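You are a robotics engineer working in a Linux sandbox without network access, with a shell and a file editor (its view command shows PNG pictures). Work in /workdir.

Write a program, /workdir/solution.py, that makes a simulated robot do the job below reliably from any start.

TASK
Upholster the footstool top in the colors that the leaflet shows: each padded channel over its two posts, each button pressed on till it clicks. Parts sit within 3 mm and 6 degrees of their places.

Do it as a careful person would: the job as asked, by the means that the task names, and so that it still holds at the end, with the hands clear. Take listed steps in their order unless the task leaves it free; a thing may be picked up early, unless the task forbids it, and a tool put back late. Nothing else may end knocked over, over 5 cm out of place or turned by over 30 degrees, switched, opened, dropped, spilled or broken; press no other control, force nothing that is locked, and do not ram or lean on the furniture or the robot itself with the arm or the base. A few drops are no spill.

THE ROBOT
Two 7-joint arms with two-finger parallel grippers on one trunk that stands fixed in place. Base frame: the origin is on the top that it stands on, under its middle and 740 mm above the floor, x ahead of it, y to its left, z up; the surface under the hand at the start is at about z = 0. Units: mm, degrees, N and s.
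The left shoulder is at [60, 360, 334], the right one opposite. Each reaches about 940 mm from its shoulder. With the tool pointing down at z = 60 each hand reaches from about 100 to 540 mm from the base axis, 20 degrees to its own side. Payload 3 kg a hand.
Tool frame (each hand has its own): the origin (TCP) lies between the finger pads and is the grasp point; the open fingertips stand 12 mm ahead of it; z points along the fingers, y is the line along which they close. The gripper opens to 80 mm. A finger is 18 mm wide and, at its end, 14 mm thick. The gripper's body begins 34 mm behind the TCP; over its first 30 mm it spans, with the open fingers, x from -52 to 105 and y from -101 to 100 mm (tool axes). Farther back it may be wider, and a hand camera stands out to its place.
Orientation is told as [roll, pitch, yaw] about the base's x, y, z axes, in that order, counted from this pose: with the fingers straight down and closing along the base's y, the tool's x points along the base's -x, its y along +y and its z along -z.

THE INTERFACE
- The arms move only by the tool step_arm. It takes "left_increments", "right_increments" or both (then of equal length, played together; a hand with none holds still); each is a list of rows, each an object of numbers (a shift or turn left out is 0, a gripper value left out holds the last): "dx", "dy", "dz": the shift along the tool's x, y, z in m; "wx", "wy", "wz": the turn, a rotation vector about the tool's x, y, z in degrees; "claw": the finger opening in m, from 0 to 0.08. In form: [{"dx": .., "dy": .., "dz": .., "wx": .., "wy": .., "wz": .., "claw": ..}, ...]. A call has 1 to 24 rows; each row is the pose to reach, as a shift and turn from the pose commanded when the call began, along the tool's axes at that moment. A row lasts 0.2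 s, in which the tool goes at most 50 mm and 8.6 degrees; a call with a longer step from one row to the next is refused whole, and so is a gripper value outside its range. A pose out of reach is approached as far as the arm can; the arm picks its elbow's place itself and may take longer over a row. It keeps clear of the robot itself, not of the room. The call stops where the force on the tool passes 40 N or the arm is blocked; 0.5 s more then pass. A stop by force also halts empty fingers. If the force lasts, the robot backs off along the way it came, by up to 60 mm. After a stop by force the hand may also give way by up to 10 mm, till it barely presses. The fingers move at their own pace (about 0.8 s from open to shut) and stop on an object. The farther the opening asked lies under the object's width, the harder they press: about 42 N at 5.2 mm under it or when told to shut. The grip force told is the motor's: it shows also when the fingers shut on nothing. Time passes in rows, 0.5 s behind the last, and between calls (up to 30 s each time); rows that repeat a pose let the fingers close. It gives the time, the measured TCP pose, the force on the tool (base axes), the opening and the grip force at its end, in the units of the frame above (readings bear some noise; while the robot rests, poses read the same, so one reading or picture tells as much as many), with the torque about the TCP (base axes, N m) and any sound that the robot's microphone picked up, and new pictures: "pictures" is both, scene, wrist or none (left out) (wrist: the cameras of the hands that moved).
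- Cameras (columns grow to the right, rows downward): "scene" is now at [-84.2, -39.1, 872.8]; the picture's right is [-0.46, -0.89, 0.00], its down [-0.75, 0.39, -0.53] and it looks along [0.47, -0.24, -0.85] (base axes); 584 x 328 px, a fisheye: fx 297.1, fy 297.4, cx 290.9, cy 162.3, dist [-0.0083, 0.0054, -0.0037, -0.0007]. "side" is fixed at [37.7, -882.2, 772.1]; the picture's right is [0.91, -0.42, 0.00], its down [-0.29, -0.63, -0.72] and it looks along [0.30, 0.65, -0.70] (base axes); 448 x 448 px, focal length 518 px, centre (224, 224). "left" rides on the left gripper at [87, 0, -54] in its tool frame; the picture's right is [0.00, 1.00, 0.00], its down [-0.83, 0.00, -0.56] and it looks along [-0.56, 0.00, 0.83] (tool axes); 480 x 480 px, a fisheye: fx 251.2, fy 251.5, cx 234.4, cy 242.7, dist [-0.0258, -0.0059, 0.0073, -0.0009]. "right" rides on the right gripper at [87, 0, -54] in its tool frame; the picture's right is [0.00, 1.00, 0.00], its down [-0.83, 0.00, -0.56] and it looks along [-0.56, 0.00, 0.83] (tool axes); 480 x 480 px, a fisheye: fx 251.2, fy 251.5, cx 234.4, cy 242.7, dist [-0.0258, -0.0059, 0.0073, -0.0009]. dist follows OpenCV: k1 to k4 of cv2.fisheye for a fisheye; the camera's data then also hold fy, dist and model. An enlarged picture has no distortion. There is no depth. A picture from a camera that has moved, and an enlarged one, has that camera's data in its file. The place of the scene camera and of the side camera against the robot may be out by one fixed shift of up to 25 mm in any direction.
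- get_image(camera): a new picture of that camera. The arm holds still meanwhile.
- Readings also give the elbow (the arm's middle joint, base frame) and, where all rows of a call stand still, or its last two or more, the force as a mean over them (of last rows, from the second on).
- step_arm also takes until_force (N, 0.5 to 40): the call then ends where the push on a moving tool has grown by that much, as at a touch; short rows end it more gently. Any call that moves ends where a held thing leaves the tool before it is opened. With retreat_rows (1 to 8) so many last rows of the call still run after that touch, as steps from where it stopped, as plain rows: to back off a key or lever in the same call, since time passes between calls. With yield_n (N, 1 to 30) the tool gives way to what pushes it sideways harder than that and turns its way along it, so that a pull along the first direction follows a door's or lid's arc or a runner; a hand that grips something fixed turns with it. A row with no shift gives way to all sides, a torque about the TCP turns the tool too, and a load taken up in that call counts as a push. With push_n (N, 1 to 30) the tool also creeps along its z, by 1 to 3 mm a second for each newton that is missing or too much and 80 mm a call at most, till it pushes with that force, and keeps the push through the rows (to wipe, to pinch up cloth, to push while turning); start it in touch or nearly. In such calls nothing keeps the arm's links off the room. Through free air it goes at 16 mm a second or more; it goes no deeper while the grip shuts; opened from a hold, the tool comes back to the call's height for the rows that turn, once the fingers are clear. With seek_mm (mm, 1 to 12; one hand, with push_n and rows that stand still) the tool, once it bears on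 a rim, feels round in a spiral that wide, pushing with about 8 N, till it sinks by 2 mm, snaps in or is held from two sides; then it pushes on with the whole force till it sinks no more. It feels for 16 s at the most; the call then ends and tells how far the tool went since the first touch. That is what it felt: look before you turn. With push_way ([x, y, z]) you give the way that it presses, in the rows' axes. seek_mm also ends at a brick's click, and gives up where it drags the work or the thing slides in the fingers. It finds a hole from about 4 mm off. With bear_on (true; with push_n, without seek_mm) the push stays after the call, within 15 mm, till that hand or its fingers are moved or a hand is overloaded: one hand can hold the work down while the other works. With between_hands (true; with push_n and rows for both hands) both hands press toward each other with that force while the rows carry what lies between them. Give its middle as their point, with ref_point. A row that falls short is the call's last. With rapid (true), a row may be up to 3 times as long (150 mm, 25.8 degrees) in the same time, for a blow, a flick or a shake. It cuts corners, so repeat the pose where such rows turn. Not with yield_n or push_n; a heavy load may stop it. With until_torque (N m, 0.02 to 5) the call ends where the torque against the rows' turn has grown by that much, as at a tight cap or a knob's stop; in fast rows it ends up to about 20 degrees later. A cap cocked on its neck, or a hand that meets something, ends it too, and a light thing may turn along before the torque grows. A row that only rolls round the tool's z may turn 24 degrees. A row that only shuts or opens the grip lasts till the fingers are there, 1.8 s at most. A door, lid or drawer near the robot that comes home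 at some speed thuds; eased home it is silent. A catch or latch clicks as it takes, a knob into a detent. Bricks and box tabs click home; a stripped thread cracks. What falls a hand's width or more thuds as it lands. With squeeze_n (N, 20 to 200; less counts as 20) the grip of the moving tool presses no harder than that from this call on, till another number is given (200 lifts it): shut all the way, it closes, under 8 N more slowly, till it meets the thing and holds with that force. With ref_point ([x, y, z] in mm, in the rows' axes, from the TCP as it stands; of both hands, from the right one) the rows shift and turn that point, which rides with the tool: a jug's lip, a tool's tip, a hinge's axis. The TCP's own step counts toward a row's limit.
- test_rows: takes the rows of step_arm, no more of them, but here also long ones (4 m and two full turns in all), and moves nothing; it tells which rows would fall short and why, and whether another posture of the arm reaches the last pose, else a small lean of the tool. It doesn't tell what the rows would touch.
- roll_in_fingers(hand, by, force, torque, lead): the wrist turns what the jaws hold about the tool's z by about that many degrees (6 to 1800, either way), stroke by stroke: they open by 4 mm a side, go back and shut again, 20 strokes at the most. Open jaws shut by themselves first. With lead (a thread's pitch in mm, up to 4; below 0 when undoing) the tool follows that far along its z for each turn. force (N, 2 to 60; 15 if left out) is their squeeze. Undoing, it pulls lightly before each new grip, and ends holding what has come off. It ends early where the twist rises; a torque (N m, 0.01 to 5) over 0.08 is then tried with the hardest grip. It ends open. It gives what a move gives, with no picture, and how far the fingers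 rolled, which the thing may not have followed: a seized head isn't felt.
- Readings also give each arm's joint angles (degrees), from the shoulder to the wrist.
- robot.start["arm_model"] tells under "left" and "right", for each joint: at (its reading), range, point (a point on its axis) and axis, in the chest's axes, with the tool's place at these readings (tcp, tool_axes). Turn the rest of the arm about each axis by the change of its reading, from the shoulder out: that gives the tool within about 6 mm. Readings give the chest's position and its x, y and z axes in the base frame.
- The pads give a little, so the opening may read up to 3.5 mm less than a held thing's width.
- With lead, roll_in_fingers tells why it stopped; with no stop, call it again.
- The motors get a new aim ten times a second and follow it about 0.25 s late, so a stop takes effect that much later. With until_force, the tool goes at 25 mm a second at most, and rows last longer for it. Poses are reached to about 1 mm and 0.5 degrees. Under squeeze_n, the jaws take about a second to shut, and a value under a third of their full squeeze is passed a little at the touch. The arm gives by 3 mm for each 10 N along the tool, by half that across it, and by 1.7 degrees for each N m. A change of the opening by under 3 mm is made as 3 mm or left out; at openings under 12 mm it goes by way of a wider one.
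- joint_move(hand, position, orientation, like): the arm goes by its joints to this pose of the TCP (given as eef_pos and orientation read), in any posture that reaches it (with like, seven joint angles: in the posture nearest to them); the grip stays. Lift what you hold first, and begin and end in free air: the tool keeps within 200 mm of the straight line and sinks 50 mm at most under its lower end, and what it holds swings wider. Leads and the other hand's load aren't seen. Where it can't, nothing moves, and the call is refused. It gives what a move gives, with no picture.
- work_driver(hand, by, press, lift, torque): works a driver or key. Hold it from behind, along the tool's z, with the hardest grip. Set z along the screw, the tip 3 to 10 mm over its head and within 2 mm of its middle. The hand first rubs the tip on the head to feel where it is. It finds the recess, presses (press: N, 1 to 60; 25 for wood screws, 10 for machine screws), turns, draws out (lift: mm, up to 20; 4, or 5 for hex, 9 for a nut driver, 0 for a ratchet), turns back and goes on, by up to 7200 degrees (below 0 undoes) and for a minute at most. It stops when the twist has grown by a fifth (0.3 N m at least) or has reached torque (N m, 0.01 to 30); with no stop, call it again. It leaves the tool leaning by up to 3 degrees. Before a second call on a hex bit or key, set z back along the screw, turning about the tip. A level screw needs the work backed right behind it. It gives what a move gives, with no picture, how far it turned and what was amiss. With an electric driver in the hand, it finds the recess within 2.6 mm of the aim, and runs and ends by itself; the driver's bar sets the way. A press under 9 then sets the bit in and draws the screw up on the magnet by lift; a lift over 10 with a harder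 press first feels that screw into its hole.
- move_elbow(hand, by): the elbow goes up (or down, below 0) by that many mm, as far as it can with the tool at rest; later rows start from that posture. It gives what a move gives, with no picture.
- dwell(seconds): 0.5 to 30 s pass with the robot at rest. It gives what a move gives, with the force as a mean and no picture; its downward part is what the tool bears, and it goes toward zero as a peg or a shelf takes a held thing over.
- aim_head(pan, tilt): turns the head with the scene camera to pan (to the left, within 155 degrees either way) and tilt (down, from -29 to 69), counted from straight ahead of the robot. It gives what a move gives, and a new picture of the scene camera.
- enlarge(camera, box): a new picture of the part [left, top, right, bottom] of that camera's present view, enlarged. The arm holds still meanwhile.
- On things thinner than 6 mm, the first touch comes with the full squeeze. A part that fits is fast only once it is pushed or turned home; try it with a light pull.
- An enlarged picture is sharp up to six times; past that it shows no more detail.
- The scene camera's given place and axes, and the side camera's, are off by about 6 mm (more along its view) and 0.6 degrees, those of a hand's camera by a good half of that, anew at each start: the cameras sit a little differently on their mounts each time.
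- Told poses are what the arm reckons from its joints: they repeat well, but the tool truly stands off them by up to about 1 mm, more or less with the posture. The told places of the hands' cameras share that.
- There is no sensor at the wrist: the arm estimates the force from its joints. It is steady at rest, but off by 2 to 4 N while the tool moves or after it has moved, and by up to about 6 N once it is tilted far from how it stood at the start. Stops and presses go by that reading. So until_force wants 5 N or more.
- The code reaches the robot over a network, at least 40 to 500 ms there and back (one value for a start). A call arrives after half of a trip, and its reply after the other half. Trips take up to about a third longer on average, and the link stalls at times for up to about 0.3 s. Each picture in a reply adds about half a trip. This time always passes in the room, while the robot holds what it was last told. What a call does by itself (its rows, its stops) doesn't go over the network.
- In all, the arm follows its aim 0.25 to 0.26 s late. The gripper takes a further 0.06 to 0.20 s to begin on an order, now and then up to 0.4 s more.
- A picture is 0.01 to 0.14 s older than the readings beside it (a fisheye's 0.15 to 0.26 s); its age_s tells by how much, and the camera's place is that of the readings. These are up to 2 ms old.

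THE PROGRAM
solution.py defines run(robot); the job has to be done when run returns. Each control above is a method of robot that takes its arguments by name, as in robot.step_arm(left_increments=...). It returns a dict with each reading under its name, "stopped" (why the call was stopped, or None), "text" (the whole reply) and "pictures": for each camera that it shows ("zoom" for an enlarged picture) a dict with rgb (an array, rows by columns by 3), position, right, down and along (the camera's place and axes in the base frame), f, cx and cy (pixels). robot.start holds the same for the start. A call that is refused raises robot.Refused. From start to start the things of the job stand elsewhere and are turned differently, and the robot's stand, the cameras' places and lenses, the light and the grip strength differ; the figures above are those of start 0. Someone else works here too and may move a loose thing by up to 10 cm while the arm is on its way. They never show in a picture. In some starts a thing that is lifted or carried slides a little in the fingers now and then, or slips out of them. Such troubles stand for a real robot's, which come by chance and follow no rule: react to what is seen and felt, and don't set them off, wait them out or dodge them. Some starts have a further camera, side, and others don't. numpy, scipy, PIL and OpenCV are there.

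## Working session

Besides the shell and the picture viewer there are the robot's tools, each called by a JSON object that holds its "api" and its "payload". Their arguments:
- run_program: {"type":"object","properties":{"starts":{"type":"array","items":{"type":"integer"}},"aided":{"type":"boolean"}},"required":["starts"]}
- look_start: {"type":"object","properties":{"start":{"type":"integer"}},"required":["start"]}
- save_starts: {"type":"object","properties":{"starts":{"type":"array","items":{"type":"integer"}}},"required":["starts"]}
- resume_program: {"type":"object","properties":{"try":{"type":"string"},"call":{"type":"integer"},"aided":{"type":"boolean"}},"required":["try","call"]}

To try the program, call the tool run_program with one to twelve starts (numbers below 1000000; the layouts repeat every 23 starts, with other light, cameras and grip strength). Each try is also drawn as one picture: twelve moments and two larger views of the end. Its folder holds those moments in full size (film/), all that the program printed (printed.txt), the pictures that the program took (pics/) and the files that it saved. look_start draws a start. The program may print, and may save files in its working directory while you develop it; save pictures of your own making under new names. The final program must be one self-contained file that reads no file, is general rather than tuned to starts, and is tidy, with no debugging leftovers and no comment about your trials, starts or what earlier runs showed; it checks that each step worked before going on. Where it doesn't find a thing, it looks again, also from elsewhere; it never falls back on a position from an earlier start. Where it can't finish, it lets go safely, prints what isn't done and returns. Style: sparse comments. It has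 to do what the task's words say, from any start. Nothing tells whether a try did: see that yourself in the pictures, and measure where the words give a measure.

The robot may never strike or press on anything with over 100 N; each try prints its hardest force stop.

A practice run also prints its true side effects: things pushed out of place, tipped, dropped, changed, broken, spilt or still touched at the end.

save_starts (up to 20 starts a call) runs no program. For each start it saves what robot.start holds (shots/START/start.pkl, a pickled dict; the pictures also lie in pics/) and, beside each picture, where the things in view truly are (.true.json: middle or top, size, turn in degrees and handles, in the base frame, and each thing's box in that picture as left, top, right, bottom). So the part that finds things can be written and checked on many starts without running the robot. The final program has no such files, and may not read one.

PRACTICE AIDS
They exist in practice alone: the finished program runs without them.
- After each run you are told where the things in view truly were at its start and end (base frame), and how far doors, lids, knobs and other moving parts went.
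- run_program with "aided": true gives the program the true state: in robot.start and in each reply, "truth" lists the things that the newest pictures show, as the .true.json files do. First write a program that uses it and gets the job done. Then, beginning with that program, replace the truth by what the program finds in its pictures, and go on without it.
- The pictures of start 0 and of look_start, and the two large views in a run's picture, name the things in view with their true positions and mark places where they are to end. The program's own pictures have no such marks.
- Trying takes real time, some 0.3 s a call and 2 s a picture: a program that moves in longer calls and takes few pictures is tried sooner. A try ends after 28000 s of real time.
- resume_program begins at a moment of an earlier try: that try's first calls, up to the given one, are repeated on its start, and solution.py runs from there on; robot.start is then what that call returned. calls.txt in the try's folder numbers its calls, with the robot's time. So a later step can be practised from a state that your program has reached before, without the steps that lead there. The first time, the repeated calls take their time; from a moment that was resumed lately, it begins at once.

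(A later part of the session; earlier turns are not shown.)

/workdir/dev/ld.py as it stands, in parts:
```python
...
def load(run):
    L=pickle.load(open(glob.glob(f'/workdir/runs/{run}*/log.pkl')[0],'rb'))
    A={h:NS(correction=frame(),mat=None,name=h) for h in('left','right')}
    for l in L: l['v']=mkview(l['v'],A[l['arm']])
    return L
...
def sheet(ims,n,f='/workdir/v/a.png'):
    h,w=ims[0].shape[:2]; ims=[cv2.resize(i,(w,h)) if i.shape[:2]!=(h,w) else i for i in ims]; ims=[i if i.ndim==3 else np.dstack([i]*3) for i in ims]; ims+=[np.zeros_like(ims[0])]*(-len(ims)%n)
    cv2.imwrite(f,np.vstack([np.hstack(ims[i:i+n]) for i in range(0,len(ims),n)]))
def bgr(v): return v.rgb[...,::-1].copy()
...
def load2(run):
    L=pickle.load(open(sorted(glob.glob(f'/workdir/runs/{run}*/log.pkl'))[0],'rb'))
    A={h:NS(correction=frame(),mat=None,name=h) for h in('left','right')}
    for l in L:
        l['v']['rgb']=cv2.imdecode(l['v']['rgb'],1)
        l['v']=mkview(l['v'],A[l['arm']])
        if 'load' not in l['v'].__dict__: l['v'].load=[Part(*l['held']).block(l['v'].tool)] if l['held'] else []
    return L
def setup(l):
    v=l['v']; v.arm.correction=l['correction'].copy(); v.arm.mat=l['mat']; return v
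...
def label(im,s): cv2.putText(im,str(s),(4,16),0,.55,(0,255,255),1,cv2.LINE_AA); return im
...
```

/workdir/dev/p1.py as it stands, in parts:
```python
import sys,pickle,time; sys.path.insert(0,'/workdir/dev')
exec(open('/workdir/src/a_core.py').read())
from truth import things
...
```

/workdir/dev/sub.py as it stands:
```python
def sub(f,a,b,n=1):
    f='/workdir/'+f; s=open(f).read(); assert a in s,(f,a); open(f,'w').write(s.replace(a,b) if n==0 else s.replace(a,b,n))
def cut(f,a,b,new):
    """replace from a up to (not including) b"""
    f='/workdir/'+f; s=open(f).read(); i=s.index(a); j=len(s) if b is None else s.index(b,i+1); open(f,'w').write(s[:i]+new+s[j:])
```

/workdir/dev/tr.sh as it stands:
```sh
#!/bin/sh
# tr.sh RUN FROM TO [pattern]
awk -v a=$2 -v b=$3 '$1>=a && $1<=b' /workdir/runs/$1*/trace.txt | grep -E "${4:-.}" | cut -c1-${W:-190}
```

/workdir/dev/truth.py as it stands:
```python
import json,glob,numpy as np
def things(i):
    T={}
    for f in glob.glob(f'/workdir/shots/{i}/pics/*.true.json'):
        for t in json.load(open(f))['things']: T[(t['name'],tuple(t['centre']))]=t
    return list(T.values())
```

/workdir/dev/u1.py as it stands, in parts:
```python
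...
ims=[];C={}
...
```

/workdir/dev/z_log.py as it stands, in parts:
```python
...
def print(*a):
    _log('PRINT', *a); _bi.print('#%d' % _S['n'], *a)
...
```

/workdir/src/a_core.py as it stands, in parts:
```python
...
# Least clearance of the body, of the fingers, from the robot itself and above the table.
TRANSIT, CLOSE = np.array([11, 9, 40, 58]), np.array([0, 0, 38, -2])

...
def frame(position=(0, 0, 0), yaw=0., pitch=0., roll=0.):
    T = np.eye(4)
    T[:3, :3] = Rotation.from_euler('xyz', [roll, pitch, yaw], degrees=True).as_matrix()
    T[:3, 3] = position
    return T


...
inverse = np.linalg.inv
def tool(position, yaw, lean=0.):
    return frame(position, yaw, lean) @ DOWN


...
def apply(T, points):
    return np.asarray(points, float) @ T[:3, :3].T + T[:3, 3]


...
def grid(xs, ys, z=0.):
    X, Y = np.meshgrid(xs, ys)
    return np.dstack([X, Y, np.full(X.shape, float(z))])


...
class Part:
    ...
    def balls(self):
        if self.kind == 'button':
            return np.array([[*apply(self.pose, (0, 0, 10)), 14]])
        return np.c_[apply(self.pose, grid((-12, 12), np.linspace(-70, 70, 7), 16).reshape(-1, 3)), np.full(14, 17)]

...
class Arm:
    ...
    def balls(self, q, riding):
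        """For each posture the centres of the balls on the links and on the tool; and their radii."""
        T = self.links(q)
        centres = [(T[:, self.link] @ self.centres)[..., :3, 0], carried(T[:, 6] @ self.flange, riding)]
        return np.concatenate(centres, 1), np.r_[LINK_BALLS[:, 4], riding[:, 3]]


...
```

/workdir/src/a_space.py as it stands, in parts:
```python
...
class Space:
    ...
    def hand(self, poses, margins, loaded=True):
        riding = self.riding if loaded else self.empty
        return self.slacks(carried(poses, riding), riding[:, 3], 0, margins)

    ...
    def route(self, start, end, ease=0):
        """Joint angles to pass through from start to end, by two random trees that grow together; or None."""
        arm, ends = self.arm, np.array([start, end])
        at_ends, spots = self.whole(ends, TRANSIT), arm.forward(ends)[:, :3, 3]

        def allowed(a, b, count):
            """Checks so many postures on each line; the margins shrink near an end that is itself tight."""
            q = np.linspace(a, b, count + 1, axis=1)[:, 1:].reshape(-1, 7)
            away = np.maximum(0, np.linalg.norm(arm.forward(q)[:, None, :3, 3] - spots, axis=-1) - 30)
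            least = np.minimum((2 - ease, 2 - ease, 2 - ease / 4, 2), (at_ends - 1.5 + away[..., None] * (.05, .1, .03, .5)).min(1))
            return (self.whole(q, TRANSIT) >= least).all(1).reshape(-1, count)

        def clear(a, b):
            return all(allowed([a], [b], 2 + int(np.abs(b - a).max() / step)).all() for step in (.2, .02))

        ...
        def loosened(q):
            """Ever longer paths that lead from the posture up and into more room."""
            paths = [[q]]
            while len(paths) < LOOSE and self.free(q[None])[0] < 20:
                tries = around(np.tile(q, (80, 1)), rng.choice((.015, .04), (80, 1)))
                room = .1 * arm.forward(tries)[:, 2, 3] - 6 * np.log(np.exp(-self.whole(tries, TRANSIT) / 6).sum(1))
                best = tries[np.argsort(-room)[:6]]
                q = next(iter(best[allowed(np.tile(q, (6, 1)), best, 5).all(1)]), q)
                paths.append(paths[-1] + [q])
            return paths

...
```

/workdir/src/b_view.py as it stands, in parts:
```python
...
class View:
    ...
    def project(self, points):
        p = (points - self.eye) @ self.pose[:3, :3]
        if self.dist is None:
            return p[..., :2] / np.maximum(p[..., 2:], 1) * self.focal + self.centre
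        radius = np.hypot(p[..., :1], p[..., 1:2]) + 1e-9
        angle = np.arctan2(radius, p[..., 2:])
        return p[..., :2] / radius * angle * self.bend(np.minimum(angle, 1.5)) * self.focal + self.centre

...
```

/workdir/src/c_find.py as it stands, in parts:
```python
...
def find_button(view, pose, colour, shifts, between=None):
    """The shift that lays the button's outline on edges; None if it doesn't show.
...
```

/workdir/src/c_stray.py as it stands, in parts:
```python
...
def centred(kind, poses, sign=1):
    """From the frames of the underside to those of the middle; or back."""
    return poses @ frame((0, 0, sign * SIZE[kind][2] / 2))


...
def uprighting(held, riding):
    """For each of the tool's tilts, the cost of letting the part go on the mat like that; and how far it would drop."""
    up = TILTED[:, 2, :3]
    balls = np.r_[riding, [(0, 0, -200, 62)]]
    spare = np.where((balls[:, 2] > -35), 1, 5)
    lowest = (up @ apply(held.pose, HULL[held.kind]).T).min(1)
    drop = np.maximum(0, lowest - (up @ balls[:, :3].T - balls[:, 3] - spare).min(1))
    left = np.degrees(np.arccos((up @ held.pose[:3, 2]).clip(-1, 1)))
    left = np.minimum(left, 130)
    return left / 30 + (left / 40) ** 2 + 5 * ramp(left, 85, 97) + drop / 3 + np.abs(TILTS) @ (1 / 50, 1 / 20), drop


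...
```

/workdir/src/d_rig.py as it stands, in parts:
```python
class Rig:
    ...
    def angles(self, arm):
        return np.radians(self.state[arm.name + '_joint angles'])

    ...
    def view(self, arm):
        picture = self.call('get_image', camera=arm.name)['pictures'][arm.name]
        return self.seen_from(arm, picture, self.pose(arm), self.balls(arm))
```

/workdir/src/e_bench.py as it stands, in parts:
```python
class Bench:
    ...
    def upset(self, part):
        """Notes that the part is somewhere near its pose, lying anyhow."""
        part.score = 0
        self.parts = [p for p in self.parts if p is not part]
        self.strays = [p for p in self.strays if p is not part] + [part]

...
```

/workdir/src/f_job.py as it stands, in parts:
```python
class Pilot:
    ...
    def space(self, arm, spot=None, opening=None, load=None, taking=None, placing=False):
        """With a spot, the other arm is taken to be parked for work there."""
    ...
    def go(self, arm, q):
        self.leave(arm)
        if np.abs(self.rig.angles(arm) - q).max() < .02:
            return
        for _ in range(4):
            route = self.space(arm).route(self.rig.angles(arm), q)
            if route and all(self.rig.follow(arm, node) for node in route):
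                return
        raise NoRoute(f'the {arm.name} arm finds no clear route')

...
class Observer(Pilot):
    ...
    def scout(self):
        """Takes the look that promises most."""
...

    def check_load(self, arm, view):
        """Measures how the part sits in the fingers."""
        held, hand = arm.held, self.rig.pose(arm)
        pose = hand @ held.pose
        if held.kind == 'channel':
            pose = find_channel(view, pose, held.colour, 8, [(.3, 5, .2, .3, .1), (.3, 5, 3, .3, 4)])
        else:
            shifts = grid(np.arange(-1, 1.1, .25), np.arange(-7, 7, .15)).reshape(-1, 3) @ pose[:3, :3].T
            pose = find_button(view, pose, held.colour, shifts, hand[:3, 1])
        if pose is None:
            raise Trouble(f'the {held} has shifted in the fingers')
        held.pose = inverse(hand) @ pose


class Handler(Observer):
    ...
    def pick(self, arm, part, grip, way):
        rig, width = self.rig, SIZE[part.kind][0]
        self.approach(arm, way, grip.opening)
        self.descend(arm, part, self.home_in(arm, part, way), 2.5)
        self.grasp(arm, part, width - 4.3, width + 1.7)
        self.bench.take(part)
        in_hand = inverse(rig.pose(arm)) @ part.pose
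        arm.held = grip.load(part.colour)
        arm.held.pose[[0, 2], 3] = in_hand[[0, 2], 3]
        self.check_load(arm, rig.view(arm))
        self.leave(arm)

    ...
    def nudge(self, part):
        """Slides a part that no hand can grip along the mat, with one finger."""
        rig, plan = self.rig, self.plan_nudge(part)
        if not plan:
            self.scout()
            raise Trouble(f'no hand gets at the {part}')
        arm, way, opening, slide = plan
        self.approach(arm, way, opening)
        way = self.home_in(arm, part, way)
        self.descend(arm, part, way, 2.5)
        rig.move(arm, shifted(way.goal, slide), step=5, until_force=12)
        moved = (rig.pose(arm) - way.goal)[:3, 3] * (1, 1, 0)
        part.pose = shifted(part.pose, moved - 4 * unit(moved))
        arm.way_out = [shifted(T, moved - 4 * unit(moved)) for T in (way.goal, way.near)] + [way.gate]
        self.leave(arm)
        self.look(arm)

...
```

```bash
cd /workdir; python3 - <<'E'
exec(open('dev/sub.py').read())
sub('src/a_space.py',"len(paths) < LOOSE","len(paths) < 40")
sub('src/a_space.py','''by two random trees that grow together; or None."""''','''by two random trees that grow together; or None.

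        The margins are less by ease.
        """''')
sub('src/f_job.py',"""        for _ in range(4):
            route = self.space(arm).route(self.rig.angles(arm), q)
""","""        for ease in (0, 0, 4, 6):
            route = self.space(arm).route(self.rig.angles(arm), q, ease)
""")
sub('src/f_job.py',"""        if not plan:
            self.scout()
""","""        if not plan:
            self.barred.clear()
            self.scout()
""")
sub('src/f_job.py',"""        if not plan:
            bench.upset(part)
""","""        if not plan:
            self.barred.clear()
            bench.upset(part)
""")
E
dev/tr.sh 027_start121 440 475; echo; dev/tr.sh 027_start130 85 345 "SLIP|PRINT|examine ->|plan_rescue|!|release|set_down"
```

```text
 440 1028.0   view 92 (337.4 5.4 133.0 y51.3 t0.1)
 440 1028.0   check_load -> teal button(-1.1 0.0 14.8 y90.0 t0.0)1.00
 440 1028.0   track -> True(289.3 -4.2 -0.1 y-44.5 t0.0)
 442 1031.6   view 93 (338.4 4.9 87.9 y51.3 t0.1)
 442 1031.6   check_load -> teal button(5.9 -1.0 14.8 y90.0 t0.0)1.00
 442 1031.6   track -> True(289.5 -4.3 0.1 y-44.6 t0.0)
 444 1034.5   view 94 (341.8 10.6 88.9 y51.7 t0.2)
 444 1034.5   check_load -> teal button(11.3 -0.2 14.8 y90.0 t0.0)1.00
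 444 1034.5   track -> True(289.5 -4.4 0.2 y-44.7 t0.0)
 446 1037.5   view 95 (346.7 15.5 89.2 y51.2 t0.2)
 446 1037.5   check_load -> teal button(10.9 -0.5 14.8 y90.0 t0.0)1.00
 446 1037.5   track -> True(289.4 -4.3 0.1 y-44.7 t0.0)
 448 1041.9       ! step_arm stopped in row 3 (right hand): the force on the tool changed by as muc None [346.3, 13.6, 70.2] [-1.0, -2.0, 1.0]
 449 1043.5       ! step_arm stopped in row 4 (right hand): the force on the tool changed by as muc None [345.7, 14.9, 70.1] [-2.0, -1.0, 1.0]
 449 1043.5   lower -> (339.3 6.0 55.4 y-38.3 t0.2)
 451 1045.2   view 96 (345.2 13.4 88.3 y51.2 t0.2)
 451 1045.2   check_load -> teal button(11.0 -0.5 14.8 y90.0 t0.0)1.00
 451 1045.2   track -> True(289.5 -4.4 0.1 y-44.7 t0.0)
 453 1049.4       ! step_arm stopped in row 4 (right hand): the force on the tool changed by as muc None [347.0, 16.5, 69.7] [-1.0, 0.0, 1.0]
 454 1051.1       ! step_arm stopped in row 4 (right hand): the force on the tool changed by as muc None [347.1, 16.7, 69.3] [-1.0, -0.0, 1.0]
 455 1053.0       ! step_arm stopped in row 5 (right hand): the force on the tool changed by as muc None [347.2, 16.8, 68.5] [0.0, 0.0, 1.0]
 456 1054.9       ! step_arm stopped in row 5 (right hand): the force on the tool changed by as muc None [347.1, 16.9, 68.4] [-1.0, 0.0, 1.0]
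 456 1054.9   lower -> (340.5 7.9 53.7 y-38.8 t0.4)
 458 1056.8   view 97 (346.5 15.5 88.9 y51.2 t0.1)
 458 1056.8   check_load -> teal button(5.6 0.2 14.8 y90.0 t0.0)1.00
 458 1056.8   track -> True(289.7 -4.1 0.1 y-44.7 t0.0)
 460 1059.4   view 98 (343.4 10.2 88.5 y51.7 t0.1)
 460 1059.4   check_load -> teal button(11.8 -0.3 14.8 y90.0 t0.0)1.00
 460 1059.4   track -> True(289.8 -4.3 0.0 y-44.7 t0.0)
 462 1062.3   view 99 (346.4 15.3 88.6 y51.2 t0.1)
 462 1062.3   check_load -> teal button(5.8 -0.8 14.8 y90.0 t0.0)1.00
 462 1062.3   track -> True(289.7 -4.4 0.0 y-44.7 t0.0)
 464 1065.1   view 100 (342.3 10.9 88.4 y51.2 t0.1)
 464 1065.1   check_load -> teal button(11.6 -0.3 14.8 y90.0 t0.0)1.00
 464 1065.1   track -> True(289.6 -4.4 0.1 y-44.7 t0.0)
 466 1068.0   view 101 (346.2 15.0 89.6 y51.2 t0.4)
 466 1068.0   check_load -> teal button(5.8 -0.0 14.8 y90.0 t0.0)1.00
 466 1068.0   track -> True(289.6 -4.2 0.1 y-44.7 t0.0)
 467 1071.0 PRINT the teal button does not settle over its place
 468 1072.5 set_down right
 468 1072.5  enter right way0.2(365.7 -211.2 14.5 y-12.0 t0.0)[0.0, 0.0, 50.0][26.0, -5.0, -0.0, 167.0, -0.0, 18.0, 38.0]
 472 1076.2  view 102 (366.0 -211.2 109.8 y-11.9 t0.3)
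 474 1082.0     ! step_arm stopped in row 6 (right hand): the force on the tool changed by as muc None [365.5, -211.7, 22.1] [-1.0, 0.0, 1.0]
 475 1083.8  release -> teal button(359.8 -210.4 7.3 y-102.0 t0.2)1.00

  99  179.4       SLIP joint_move stopped (right hand): the held thing left the tool; the commanded pose is now the measured None cream channel(309.8 -77.5 117.7 y-50.0 t9.9)1.00 [276.7, -14
  99  179.4 PRINT the cream channel slipped out of the fingers
 117  205.0 examine -> Truecream channel(344.1 -110.0 47.2 y134.0 t88.4)1.00 up-0.03 err [-2.0, 1.5, 0.7] true tilt 90
 117  205.0  plan_rescue -> [right way0.8(332.7 -98.8 54.7 y-136.0 t3.5)[0.0, 0.0, 50.0][44.0, -9.0, 0.0, 163.0, 0.0, 23.0, -180.0] 76]
 125  225.7  set_down right
 135  244.0   release -> cream channel(336.9 -453.6 37.5 y-119.9 t53.2)0.00
 167  305.8 examine -> Truecream channel(324.1 -470.7 34.1 y57.4 t59.6)1.00 up-0.51 err [-0.5, -0.0, 1.0] true tilt 124
 167  305.8  plan_rescue -> [right way1.8(332.3 -457.8 29.3 y147.5 t26.8)[0.0, 0.0, 50.0][-15.0, -4.0, 6.0, 159.0, -22.0, 48.0, -137.0] 76]
 172  320.8     ! step_arm stopped in row 21 (right hand): the force on the tool changed by as mu None [333.3, -456.7, 33.7] [-0.0, 0.0, -1.0]
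 172  320.8 PRINT the hand does not get down to the cream channel
 203  375.6 examine -> Truecream channel(324.9 -470.1 34.6 y57.4 t55.6)1.00 up-0.57 err [0.0, -0.0, 0.6] true tilt 124
 203  375.6  plan_rescue -> [left way1.9(335.0 -454.4 33.4 y-32.5 t36.7)[0.0, 0.0, 50.0][50.0, 61.0, 28.0, 73.0, 2.0, 21.0, 27.0] 66]
 213  401.9     ! step_arm stopped in row 20 (left hand): the force on the tool changed by as muc None [335.5, -450.6, 38.5] [-1.0, 1.0, 1.0]
 213  401.9 PRINT the hand does not get down to the cream channel
 238  448.0 examine -> Truecream channel(324.1 -470.8 33.3 y57.6 t59.7)1.00 up-0.50 err [-0.5, -0.2, 0.3] true tilt 124
 238  448.0  plan_rescue -> [right way2.0(332.3 -457.8 28.9 y-32.6 t27.8)[0.0, 0.0, 50.0][-11.0, -3.0, 1.0, 158.0, -20.0, 50.0, 42.0] 76]
 243  463.9     ! step_arm stopped in row 20 (right hand): the force on the tool changed by as mu None [334.3, -456.5, 33.7] [1.0, 1.0, -1.0]
 243  463.9 PRINT the hand does not get down to the cream channel
 266  506.6 examine -> Truecream channel(324.5 -470.8 35.1 y57.6 t56.2)1.00 up-0.56 err [-0.5, -0.5, 1.2] true tilt 124
 266  506.6  plan_rescue -> [right way2.1(334.6 -454.9 34.1 y-31.9 t36.5)[0.0, 0.0, 50.0][-5.0, -9.0, 6.0, 167.0, -53.0, 45.0, 75.0] 66]
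 271  520.0     ! step_arm stopped in row 20 (right hand): the force on the tool changed by as mu None [335.6, -452.0, 38.3] [-0.0, 0.0, 0.0]
 271  520.0 PRINT the hand does not get down to the cream channel
 292  555.5 examine -> Truecream channel(324.4 -470.6 35.1 y57.5 t57.7)1.00 up-0.53 err [-0.2, -0.3, 1.6] true tilt 124
 292  555.5  plan_rescue -> [right way1.9(313.1 -441.9 32.7 y146.8 t35.0)[0.0, 0.0, 50.0][-7.0, -8.0, 8.0, 165.0, -38.0, 50.0, -114.0] 66]
 296  567.2     ! step_arm stopped in row 21 (right hand): the force on the tool changed by as mu None [315.6, -439.5, 37.2] [1.0, 1.0, 1.0]
 296  567.2 PRINT the hand does not get down to the cream channel
 316  596.6 examine -> Truecream channel(324.9 -471.1 33.9 y57.5 t58.4)1.00 up-0.52 err [0.2, -0.7, 0.5] true tilt 124
 316  596.6  plan_rescue -> [right way1.4(333.9 -456.9 32.8 y-32.6 t24.0)[0.0, 0.0, 50.0][-16.0, -11.0, 7.0, 167.0, -34.0, 39.0, 53.0] 76]
 323  613.5  set_down right
 332  630.1      ! step_arm stopped in row 9 (right hand): the force on the tool changed by as muc None [335.1, -463.2, 56.9] [-1.0, 0.0, -1.0]
 333  631.6   release -> cream channel(336.6 -454.2 42.8 y-120.0 t58.3)0.00
```

```bash
cd /workdir; sed -n '/^def find_button/,/^def /p' src/c_find.py; sed -n '/^def best_shift/,/^def /p' src/c_find.py; cat dev/u1.py; dev/tr.sh 027_start121 420 440; export OMP_NUM_THREADS=1 OPENBLAS_NUM_THREADS=1; cat > dev/y15.py <<'E'
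exec(open('/workdir/dev/ld.py').read())
L=load2(sys.argv[1]); ims=[]
for n in map(int,sys.argv[2:]):
    l=L[n]; v=setup(l); kind,col,P=l['held']; W=v.tool@P
    t=min([t for t in l['truth'] if kind in t['name']],key=lambda t:np.linalg.norm(t['centre']-W[:3,3]))
    print(n,apply(inverse(v.tool),t['centre']).round(1),t['tilt'],P[:3,3].round(1))
    c=v.project(v.tool[:3,3]).astype(int); im=cv2.resize(bgr(v),None,fx=3,fy=3,interpolation=cv2.INTER_CUBIC)
    ims.append(label(im[3*c[1]-240:3*c[1]+160,3*c[0]-200:3*c[0]+200].copy(),n))
sheet(ims,3)
E
python3 dev/y15.py 027_start121 91 92 93 94 97 98
```

```text
def find_button(view, pose, colour, shifts, between=None):
    """The shift that lays the button's outline on edges; None if it doesn't show.

    With between, the way the jaws close, the sides that they hide are left out."""
    points = apply(pose, SHAPE['button'])
    points = points[cv2.convexHull(view.project(points).astype(np.float32), returnPoints=False)[:, 0]]
    pixels = view.project(points)
    normals = (np.roll(pixels, 1, 0) - np.roll(pixels, -1, 0))[:, ::-1] * (1, -1)
    normals /= np.linalg.norm(normals, axis=1, keepdims=True)
    shown = np.ones(len(points), bool) if between is None else np.abs((points - pose[:3, 3]) @ between) < 10
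    pixels = view.project(points[shown] + shifts[:, None])
    inner, outer = (at_pixels(view.logs, pixels + side * normals[shown]) for side in (-1.2, 1.2))
    step = np.linalg.norm(inner - outer, axis=-1) + 1.5 * np.linalg.norm(np.diff(inner - outer), axis=-1)
    middle = pixels.mean(1, keepdims=True)
    cloth = at_pixels(view.like(colour), middle + .6 * (pixels - middle)).mean(1)
    edges = (step / (step + .3)).mean(1)
    best = (edges + .2 * cloth).argmax()
    return shifted(pose, shifts[best]) if edges[best] > .33 and cloth[best] > .35 else None
exec(open('/workdir/dev/ld.py').read())
ims=[];C={}
for a in sys.argv[2:]:
    if '_' in a: run=a; L=C[run]=C.get(run) or load2(run)
    else: ims.append(label(bgr(L[int(a)]['v']),run[9:]+':'+a))
sheet(ims,int(sys.argv[1]))
 421  997.6      ! step_arm stopped in row 7 (right hand): the force on the tool changed by as muc snap [280.5, -53.8, 69.3] [-1.0, -1.0, 1.0]
 421  997.6  press -> 12 57.28
 422  999.5 fit_button 5
 422  999.5  pick right teal button(641.2 -14.2 0.0 y166.2 t0.0)0.95 grip0/0/12 way1.4(646.9 -24.8 14.7 y28.2 t0.0)[35.4, -35.4, 50.0][23.0, 42.0, 3.0, 93.0, -3.0, 45.0, -1.0]
 423 1002.7   enter right way1.4(646.9 -24.8 14.7 y28.2 t0.0)[35.4, -35.4, 50.0][23.0, 42.0, 3.0, 93.0, -3.0, 45.0, -1.0]
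 429 1010.9    view 89 (682.3 -60.4 90.0 y28.1 t0.1)
 429 1010.9   sight -> teal button(640.0 -13.8 0.0 y166.2 t0.0)2.50
 431 1014.6    view 90 (644.9 -23.8 39.6 y28.1 t0.2)
 431 1014.6   sight -> teal button(640.8 -14.2 0.0 y166.2 t0.0)2.50
 434 1019.5   view 91 (647.0 -25.3 14.7 y28.1 t0.3)
 434 1019.5   check_load -> teal button(-1.3 -0.5 14.8 y90.0 t0.0)1.00
 435 1022.5  thread right (28.2 42.1 43.0 y-0.0 t0.0)
 435 1022.5   enter right way0.1(337.8 5.2 57.6 y51.4 t0.0)[0.0, 0.0, 50.0][53.0, 6.0, 0.0, 145.0, -0.0, 28.0, 1.0]
 440 1028.0   view 92 (337.4 5.4 133.0 y51.3 t0.1)
 440 1028.0   check_load -> teal button(-1.1 0.0 14.8 y90.0 t0.0)1.00
 440 1028.0   track -> True(289.3 -4.2 -0.1 y-44.5 t0.0)
91 [0.7 0.7 6.7] 1 [ 0.2 -0.  14.8]
92 [0.6 0.1 7. ] 0 [-1.3 -0.5 14.8]
93 [ 0.2  0.4 13.9] 0 [-1.1  0.  14.8]
94 [-0.5  0.1 13.9] 0 [ 5.9 -1.  14.8]
97 [ 0.7  0.1 13.9] 8 [11.  -0.5 14.8]
98 [ 0.4  0.2 13.5] 8 [ 5.6  0.2 14.8]
```

View /workdir/v/a.png

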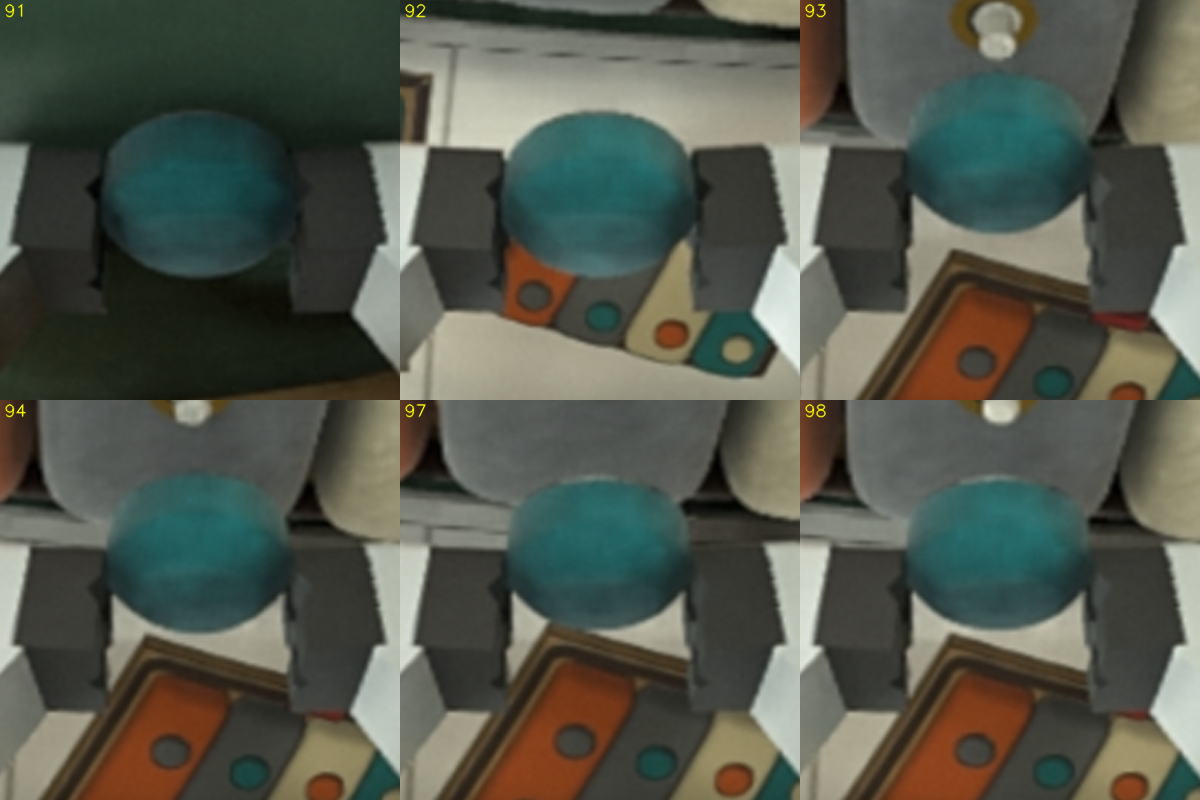

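```bash
cd /workdir; export OMP_NUM_THREADS=1 OPENBLAS_NUM_THREADS=1; cat > dev/y16.py <<'E'
exec(open('/workdir/dev/ld.py').read())
tot={'button':0,'channel':0}
for f in sorted(glob.glob('/workdir/runs/02[0-27]*/log.pkl')):
    L=pickle.load(open(f,'rb')); last=None
    for n,l in enumerate(L):
        if not l['held'] or not l.get('truth'): last=None; continue
        kind,col,P=l['held']; T=l['v']['tool']; W=centred(kind,T@P)
        ts=[t for t in l['truth'] if kind in t['name']]
        if not ts: continue
        t=min(ts,key=lambda t:np.linalg.norm(t['centre']-W[:3,3])); c=apply(inverse(T@P),t['centre']) ; h=apply(inverse(T),t['centre'])
        if last is None: tot[kind]+=1
        if last is not None and 2<np.linalg.norm(h-last)<30:
            nxt=L[n+1]['held'] if n+1<len(L) else None
            print(f.split('/')[3],n,kind,l['tag'][:22],'moved in part axes',(P[:3,:3].T@(h-last)).round(1),'tilt',t['tilt'],'| after check err',nxt and (nxt[2][:3,:3].T@(centred(kind,nxt[2])[:3,3]-h)).round(1))
        last=h
print(tot)
E
python3 dev/y16.py; sed -n '/^def find_channel/,/^def find_button/p' src/c_find.py
```

```text
020_start100 47 channel lay_channel/thread moved in part axes [-0.   1.1 -2.1] tilt 4 | after check err [-0.5 -2.6  3.4]
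020_start100 113 button set_down moved in part axes [ 0.9  1.6 -1.7] tilt 0 | after check err None
020_start94 64 button fit_button/thread moved in part axes [ 2.2 -1.   1. ] tilt 0 | after check err [-0.7  0.7 -1. ]
020_start94 69 button fit_button/thread moved in part axes [-2.   1.  -0.4] tilt 0 | after check err [ 2.   0.8 -0.6]
020_start94 100 button fit_button/thread moved in part axes [-0.9  1.8 -0.2] tilt 0 | after check err [ 1.3 -2.1  0.2]
027_start121 93 button fit_button/thread moved in part axes [-0.3  0.4 -6.9] tilt 0 | after check err [ 1.4 -5.8  6.1]
{'button': 208, 'channel': 108}
def find_channel(view, pose, colour, reach, spreads):
    """Fits the channel to its eyelets, within the first spread of x, y, z, yaw and pitch that will do; or None."""
    centres, found = [c for c in EYELET_CENTRES if view.faces(apply(pose, c))], []
    for centre in centres:
        point, size, score = find_eyelet(view, pose @ frame(centre), reach)
        cloth = view.sample(view.like(colour), point + 13 * COMPASS @ pose[:3, :2].T)
        if score > .65 and cloth.mean() > .3:
            found.append((centre, view.project(point), np.linalg.norm(point - view.eye) / size))
    if not found or len(found) < len(centres) and reach > 9:
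        return None

    def moved(x):
        return pose @ frame((x[0], x[1], x[2] + 30), x[3], 0, x[4]) @ frame((0, 0, -30))

    def errors(x):
        points = [(apply(moved(x), centre), pixel, depth) for centre, pixel, depth in found]
        return np.ravel([(*(view.project(p) - pixel), 1500 / depth * math.log(np.linalg.norm(p - view.eye) / depth))
                         for p, pixel, depth in points])

    for spread, allowed in zip(spreads, (1.1, 3)[-len(spreads):]):
        x = least_squares(lambda x: np.r_[errors(x), .3 * x / spread], np.zeros(5)).x
        if np.abs(errors(x)).max() < allowed:
            return moved(x)
    return None


def find_button(view, pose, colour, shifts, between=None):
```

```bash
cd /workdir; export OMP_NUM_THREADS=1 OPENBLAS_NUM_THREADS=1; cat > dev/y17.py <<'E'
exec(open('/workdir/dev/ld.py').read())
X=grid(np.arange(-1, 1.1, .25), np.arange(-7, 7, .15)).reshape(-1, 3)
Z=np.concatenate([grid(np.arange(-1, 1.1, .5), np.arange(-.6, .7, .3), -z).reshape(-1, 3) for z in np.arange(3,11,.3)])
S=np.r_[X,Z]; res={k:[] for k in ('none','x+3','x-3','x+6','z4','z7')}
for run in ('027_start121','027_start129','027_start130','027_start138','021_start109'):
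    L=load2(run)
    for n,l in enumerate(L[:-1]):
        if not l['held'] or l['held'][0]!='button' or 'set_down' in l['tag'] or 'rescue' in l['tag'] or (run[-3:]=='121' and 92<n<103): continue
        v=setup(l); kind,col,P=l['held']; W=v.tool@P
        W=find_button(v,W,col,X@W[:3,:3].T,v.tool[:3,1])
        if W is None: continue
        for k,d in (('none',(0,0,0)),('x+3',(0,3,0)),('x-3',(0,-3,0)),('x+6',(0,6,0)),('z4',(0,0,4)),('z7',(0,0,7))):
            G=W@frame(d); R=find_button(v,G,col,S@G[:3,:3].T,v.tool[:3,1])
            res[k].append(99 if R is None else np.abs((inverse(W)@R)[1,3]))
for k,e in res.items(): e=np.array(e); print(k,len(e),'err>1.2: %d, >2.5: %d none: %d'%((e>1.2).sum(),(e>2.5).sum(),(e>50).sum()))
E
python3 dev/y17.py
```

```text
none 117 err>1.2: 0, >2.5: 0 none: 0
x+3 117 err>1.2: 5, >2.5: 5 none: 0
x-3 117 err>1.2: 0, >2.5: 0 none: 0
x+6 117 err>1.2: 0, >2.5: 0 none: 0
z4 117 err>1.2: 1, >2.5: 1 none: 0
z7 117 err>1.2: 0, >2.5: 0 none: 0
```

```bash
cd /workdir; python3 - <<'E'
exec(open('dev/sub.py').read())
sub('src/a_core.py',"np.array([0, 0, 38, -2])","np.array([0, 0, 38, 1.7])")
sub('src/c_stray.py',"spare = np.where((balls[:, 2] > -35), 1, 5)","spare = np.where(balls[:, 2] > -35, 2.5, 5)")
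sub('src/f_job.py',"""    def check_load(self, arm, view):
        \"\"\"Measures how the part sits in the fingers.\"\"\"
""","""    def check_load(self, arm, view, lifted=True):
        \"\"\"Measures how the part sits in the fingers; once lifted, it may have slid down in them.\"\"\"
""")
sub('src/f_job.py',"""            shifts = grid(np.arange(-1, 1.1, .25), np.arange(-7, 7, .15)).reshape(-1, 3) @ pose[:3, :3].T
            pose = find_button(view, pose, held.colour, shifts, hand[:3, 1])
""","""            shifts = [grid(np.arange(-1, 1.1, .25), np.arange(-7, 7, .15))] + [
                grid(np.arange(-1, 1.1, .5), np.arange(-.6, .7, .3), -down) for down in np.arange(3, 11, .3) if lifted]
            shifts = np.concatenate([some.reshape(-1, 3) for some in shifts]) @ pose[:3, :3].T
            pose = find_button(view, pose, held.colour, shifts, hand[:3, 1])
""")
sub('src/f_job.py',"self.check_load(arm, rig.view(arm))","self.check_load(arm, rig.view(arm), lifted=False)")
E
grep -n "CLOSE" src/*.py | cut -c1-170; dev/tr.sh 027_start138 115 235 "SLIP|PRINT|examine ->|plan_rescue|!|release|set_down";  dev/tr.sh 027_start138 420 520 "SLIP|PRINT|examine ->|plan_rescue|!|release|set_down|nudge|pick"
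```

```text
src/a_core.py:50:TRANSIT, CLOSE = np.array([11, 9, 40, 58]), np.array([0, 0, 38, 1.7])
src/a_space.py:85:        rough = rate(self.hand(legs, CLOSE), self.hand(legs[:, -1], TRANSIT), self.ASIDE)
src/a_space.py:88:        cost = rate(self.whole(angles, CLOSE).reshape(-1, 4, 4), self.whole(angles[3::4], TRANSIT), self.ASIDE[chosen])
src/a_space.py:94:        return np.concatenate([self.tightness(np.min([self.hand(backed(some, d), CLOSE, False) for d in (0, 25)], 0))
src/a_space.py:104:        cost = np.maximum(cost[index], self.tightness(self.whole(q, CLOSE, False) + 1)) + self.effort(q, now)
src/f_job.py:356:            slack = self.space(arm, taking=part).hand(np.array([near, goal]), CLOSE).min()
src/f_job.py:402:            room = self.space(arm, start[:3, 3], OPENING[part.kind], taking=part).hand(grips, CLOSE)[..., :3].min(-1).max()
src/f_job.py:552:            if self.space(arm, placing=True).hand(np.array([hover, aim]), CLOSE).min() < -2:
 123  204.5       SLIP joint_move stopped (right hand): the held thing left the tool; the commanded pose is now the measured thud grey channel(573.8 -591.2 375.6 y-106.2 t5.0)1.00 [550.7, -6
 123  204.5 PRINT the grey channel slipped out of the fingers
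 143  232.2 examine -> Truegrey channel(573.7 -653.2 0.2 y72.3 t0.4)1.00 up1.00 err [-0.4, -0.2, 0.2] true tilt 0
 156  252.2       SLIP joint_move stopped (right hand): the held thing left the tool; the commanded pose is now the measured thud grey channel(455.5 -147.8 242.7 y-5.3 t1.3)1.00 [452.2, -146
 156  252.2 PRINT the grey channel slipped out of the fingers
 175  279.4 examine -> Truegrey channel(438.5 -137.2 16.3 y-0.6 t21.2)1.00 up0.93 err [0.3, 0.5, 3.2] true tilt 31
 175  279.4  plan_rescue -> [right way1.1(439.2 -73.6 44.8 y89.1 t24.0)[0.0, 0.0, 50.0][116.0, 18.0, -72.0, 156.0, -6.0, 1.0, -36.0] 66]
 183  296.8     ! step_arm stopped in row 2 (right hand): the force on the tool passed its limit  None [439.2, -73.4, 48.0] [0.0, 1.0, 1.0]
 184  297.8  release -> grey channel(438.9 -136.9 18.8 y-0.7 t21.0)0.00
 184  297.8 PRINT the grey channel is caught
 209  339.1 examine -> Truegrey channel(440.6 -137.3 12.8 y179.4 t27.0)1.00 up0.89 err [-0.1, -0.5, 0.0] true tilt 28
 209  339.1  plan_rescue -> [left way2.6(442.2 -73.5 41.5 y-90.7 t26.6)[0.0, 0.0, 50.0][87.0, 22.0, -35.0, 140.0, 0.0, -2.0, -37.0] 66]
 216  356.3  set_down left
 226  371.6   release -> grey channel(329.6 121.4 14.5 y0.1 t13.9)0.00
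 429  673.4       SLIP joint_move stopped (right hand): the held thing left the tool; the commanded pose is now the measured snap teal button(400.3 -390.7 85.9 y-12.7 t10.6)1.00 [357.9, -137
 429  673.4 PRINT the teal button slipped out of the fingers
 451  712.5 examine -> Trueteal button(396.3 -415.4 0.9 y0.2 t5.0)1.00 up1.00 err [0.1, 0.2, 0.8] true tilt 0
 451  712.5  pick right teal button(396.3 -415.4 0.0 y0.2 t0.0)2.00 grip0/0/0 way0.2(396.3 -415.4 14.7 y-101.8 t0.0)[0.0, 0.0, 50.0][-9.0, -0.0, -0.0, 166.0, -0.0, 14.0, 92.0]
 472  740.8       ! step_arm stopped in row 6 (right hand): the force on the tool changed by as muc None [325.1, -228.5, 61.3] [1.0, 0.0, 0.0]
 473  742.1       ! step_arm stopped in row 4 (right hand): the force on the tool changed by as muc None [324.9, -228.3, 61.1] [1.0, 2.0, 0.0]
 477  747.3       ! step_arm stopped in row 6 (right hand): the force on the tool changed by as muc None [322.9, -228.4, 61.7] [1.0, 1.0, 1.0]
 478  748.7       ! step_arm stopped in row 4 (right hand): the force on the tool changed by as muc None [323.2, -228.6, 61.1] [1.0, 1.0, 0.0]
 480  751.6   release -> teal button(324.4 -228.2 44.0 y82.7 t0.0)1.00
 484  756.9      ! step_arm stopped in row 8 (right hand): the force on the tool changed by as muc snap [325.6, -228.5, 69.2] [-1.0, 2.0, 0.0]
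 485  758.3  nudge teal button(168.6 -335.0 0.0 y17.5 t0.0)0.49
 485  758.3   plan_nudge -> [left way7.5(187.2 -353.3 17.4 y-154.5 t31.0)[0.0, 0.0, 50.0][42.0, 57.0, 40.0, 89.0, -3.0, 41.0, -86.0] 80 [19.4, -40.6, 0.0]]
 502  799.0  pick right teal button(186.2 -372.6 0.0 y17.5 t0.0)2.50 grip-20/-4/12 way3.5(196.6 -365.3 17.1 y143.5 t20.0)[0.0, 0.0, 50.0][2.0, 14.0, -24.0, 160.0, -158.0, -29.0, -7.0]
 512  823.4 PRINT the right arm would fall short
 512  823.4  pick left teal button(186.2 -372.6 0.0 y17.5 t0.0)2.50 grip-28/-4/-12 way2.1(194.7 -382.0 17.5 y-156.5 t28.0)[0.0, 0.0, 50.0][39.0, 68.0, 51.0, 76.0, -24.0, 50.0, -76.0]
```

```bash
cd /workdir; grep -n -B6 -A4 " pop\|pop," runs/0*/trace.txt | cut -c1-230 | head -40; grep -h -o "None [a-z, ]* \[\| [a-z]*snap[a-z, ]*\[" runs/02*/trace.txt | sort | uniq -c; grep -h "snap" runs/02*/trace.txt | grep -v "! step_arm stopped in row . (.* hand): the force on the tool changed" | cut -c1-200 | head
```

```text
runs/022_start115/trace.txt-526- 806 1366.3   track -> True(298.5 -186.4 0.0 y-2.0 t0.0)
runs/022_start115/trace.txt-527- 808 1368.8   view 168 (215.8 -141.2 89.4 y-14.4 t0.2)
runs/022_start115/trace.txt-528- 808 1368.8   check_load -> cream button(0.0 -0.2 15.1 y90.0 t0.0)1.00
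runs/022_start115/trace.txt-529- 808 1368.8   track -> True(298.6 -186.3 0.2 y-2.0 t0.0)
runs/022_start115/trace.txt-530- 810 1372.7       ! step_arm stopped in row 7 (left hand): the force on the tool changed by as much snap [215.4, -141.0, 58.2] [0.0, -2.0, 0.0]
runs/022_start115/trace.txt-531- 810 1372.7   lower -> (215.4 -141.2 43.1 y-103.8 t0.1)
runs/022_start115/trace.txt:532: 811 1373.7       ! step_arm None pop [215.3, -141.0, 58.3] [-0.0, -2.0, -0.0]
runs/022_start115/trace.txt-533- 811 1373.7   release -> cream button(215.4 -141.2 43.1 y-103.8 t0.1)1.00
runs/022_start115/trace.txt-534- 815 1378.8      ! step_arm stopped in row 6 (left hand): the force on the tool changed by as much None [215.4, -141.7, 70.1] [-3.0, -0.0, 2.0]
runs/022_start115/trace.txt-535- 815 1378.8  press -> 7 58.08
runs/022_start115/trace.txt-536- 816 1380.2 fit_button 2
     80  snap [
      1 None pop [
      1 None snap [
     27 None thud [
 357  774.5      ! step_arm stopped in row 7 (right hand): the force on the tool passed its limit  snap [342.9, -126.1, 69.3] [-0.0, -2.0, 0.0]
1309 2083.7      ! step_arm stopped in row 7 (right hand): the force on the tool passed its limit  snap [328.6, -143.5, 69.9] [1.0, -1.0, -0.0]
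 223  353.6      SLIP step_arm stopped in row 3 (left hand): the held thing left the tool; the commanded pose is now the  snap cream button(397.5 -301.5 46.4 y77.8 t0.2)1.00 None
 740 1327.5      ! step_arm stopped in row 8 (right hand): the force on the tool passed its limit  snap [327.5, -143.0, 69.1] [-1.0, 2.0, -2.0]
 429  673.4       SLIP joint_move stopped (right hand): the held thing left the tool; the commanded pose is now the measured snap teal button(400.3 -390.7 85.9 y-12.7 t10.6)1.00 [357.9, -137.0, 108.6]
 610  977.0       ! step_arm None snap [382.0, -230.7, 56.3] [-0.0, 2.0, 3.0]
```

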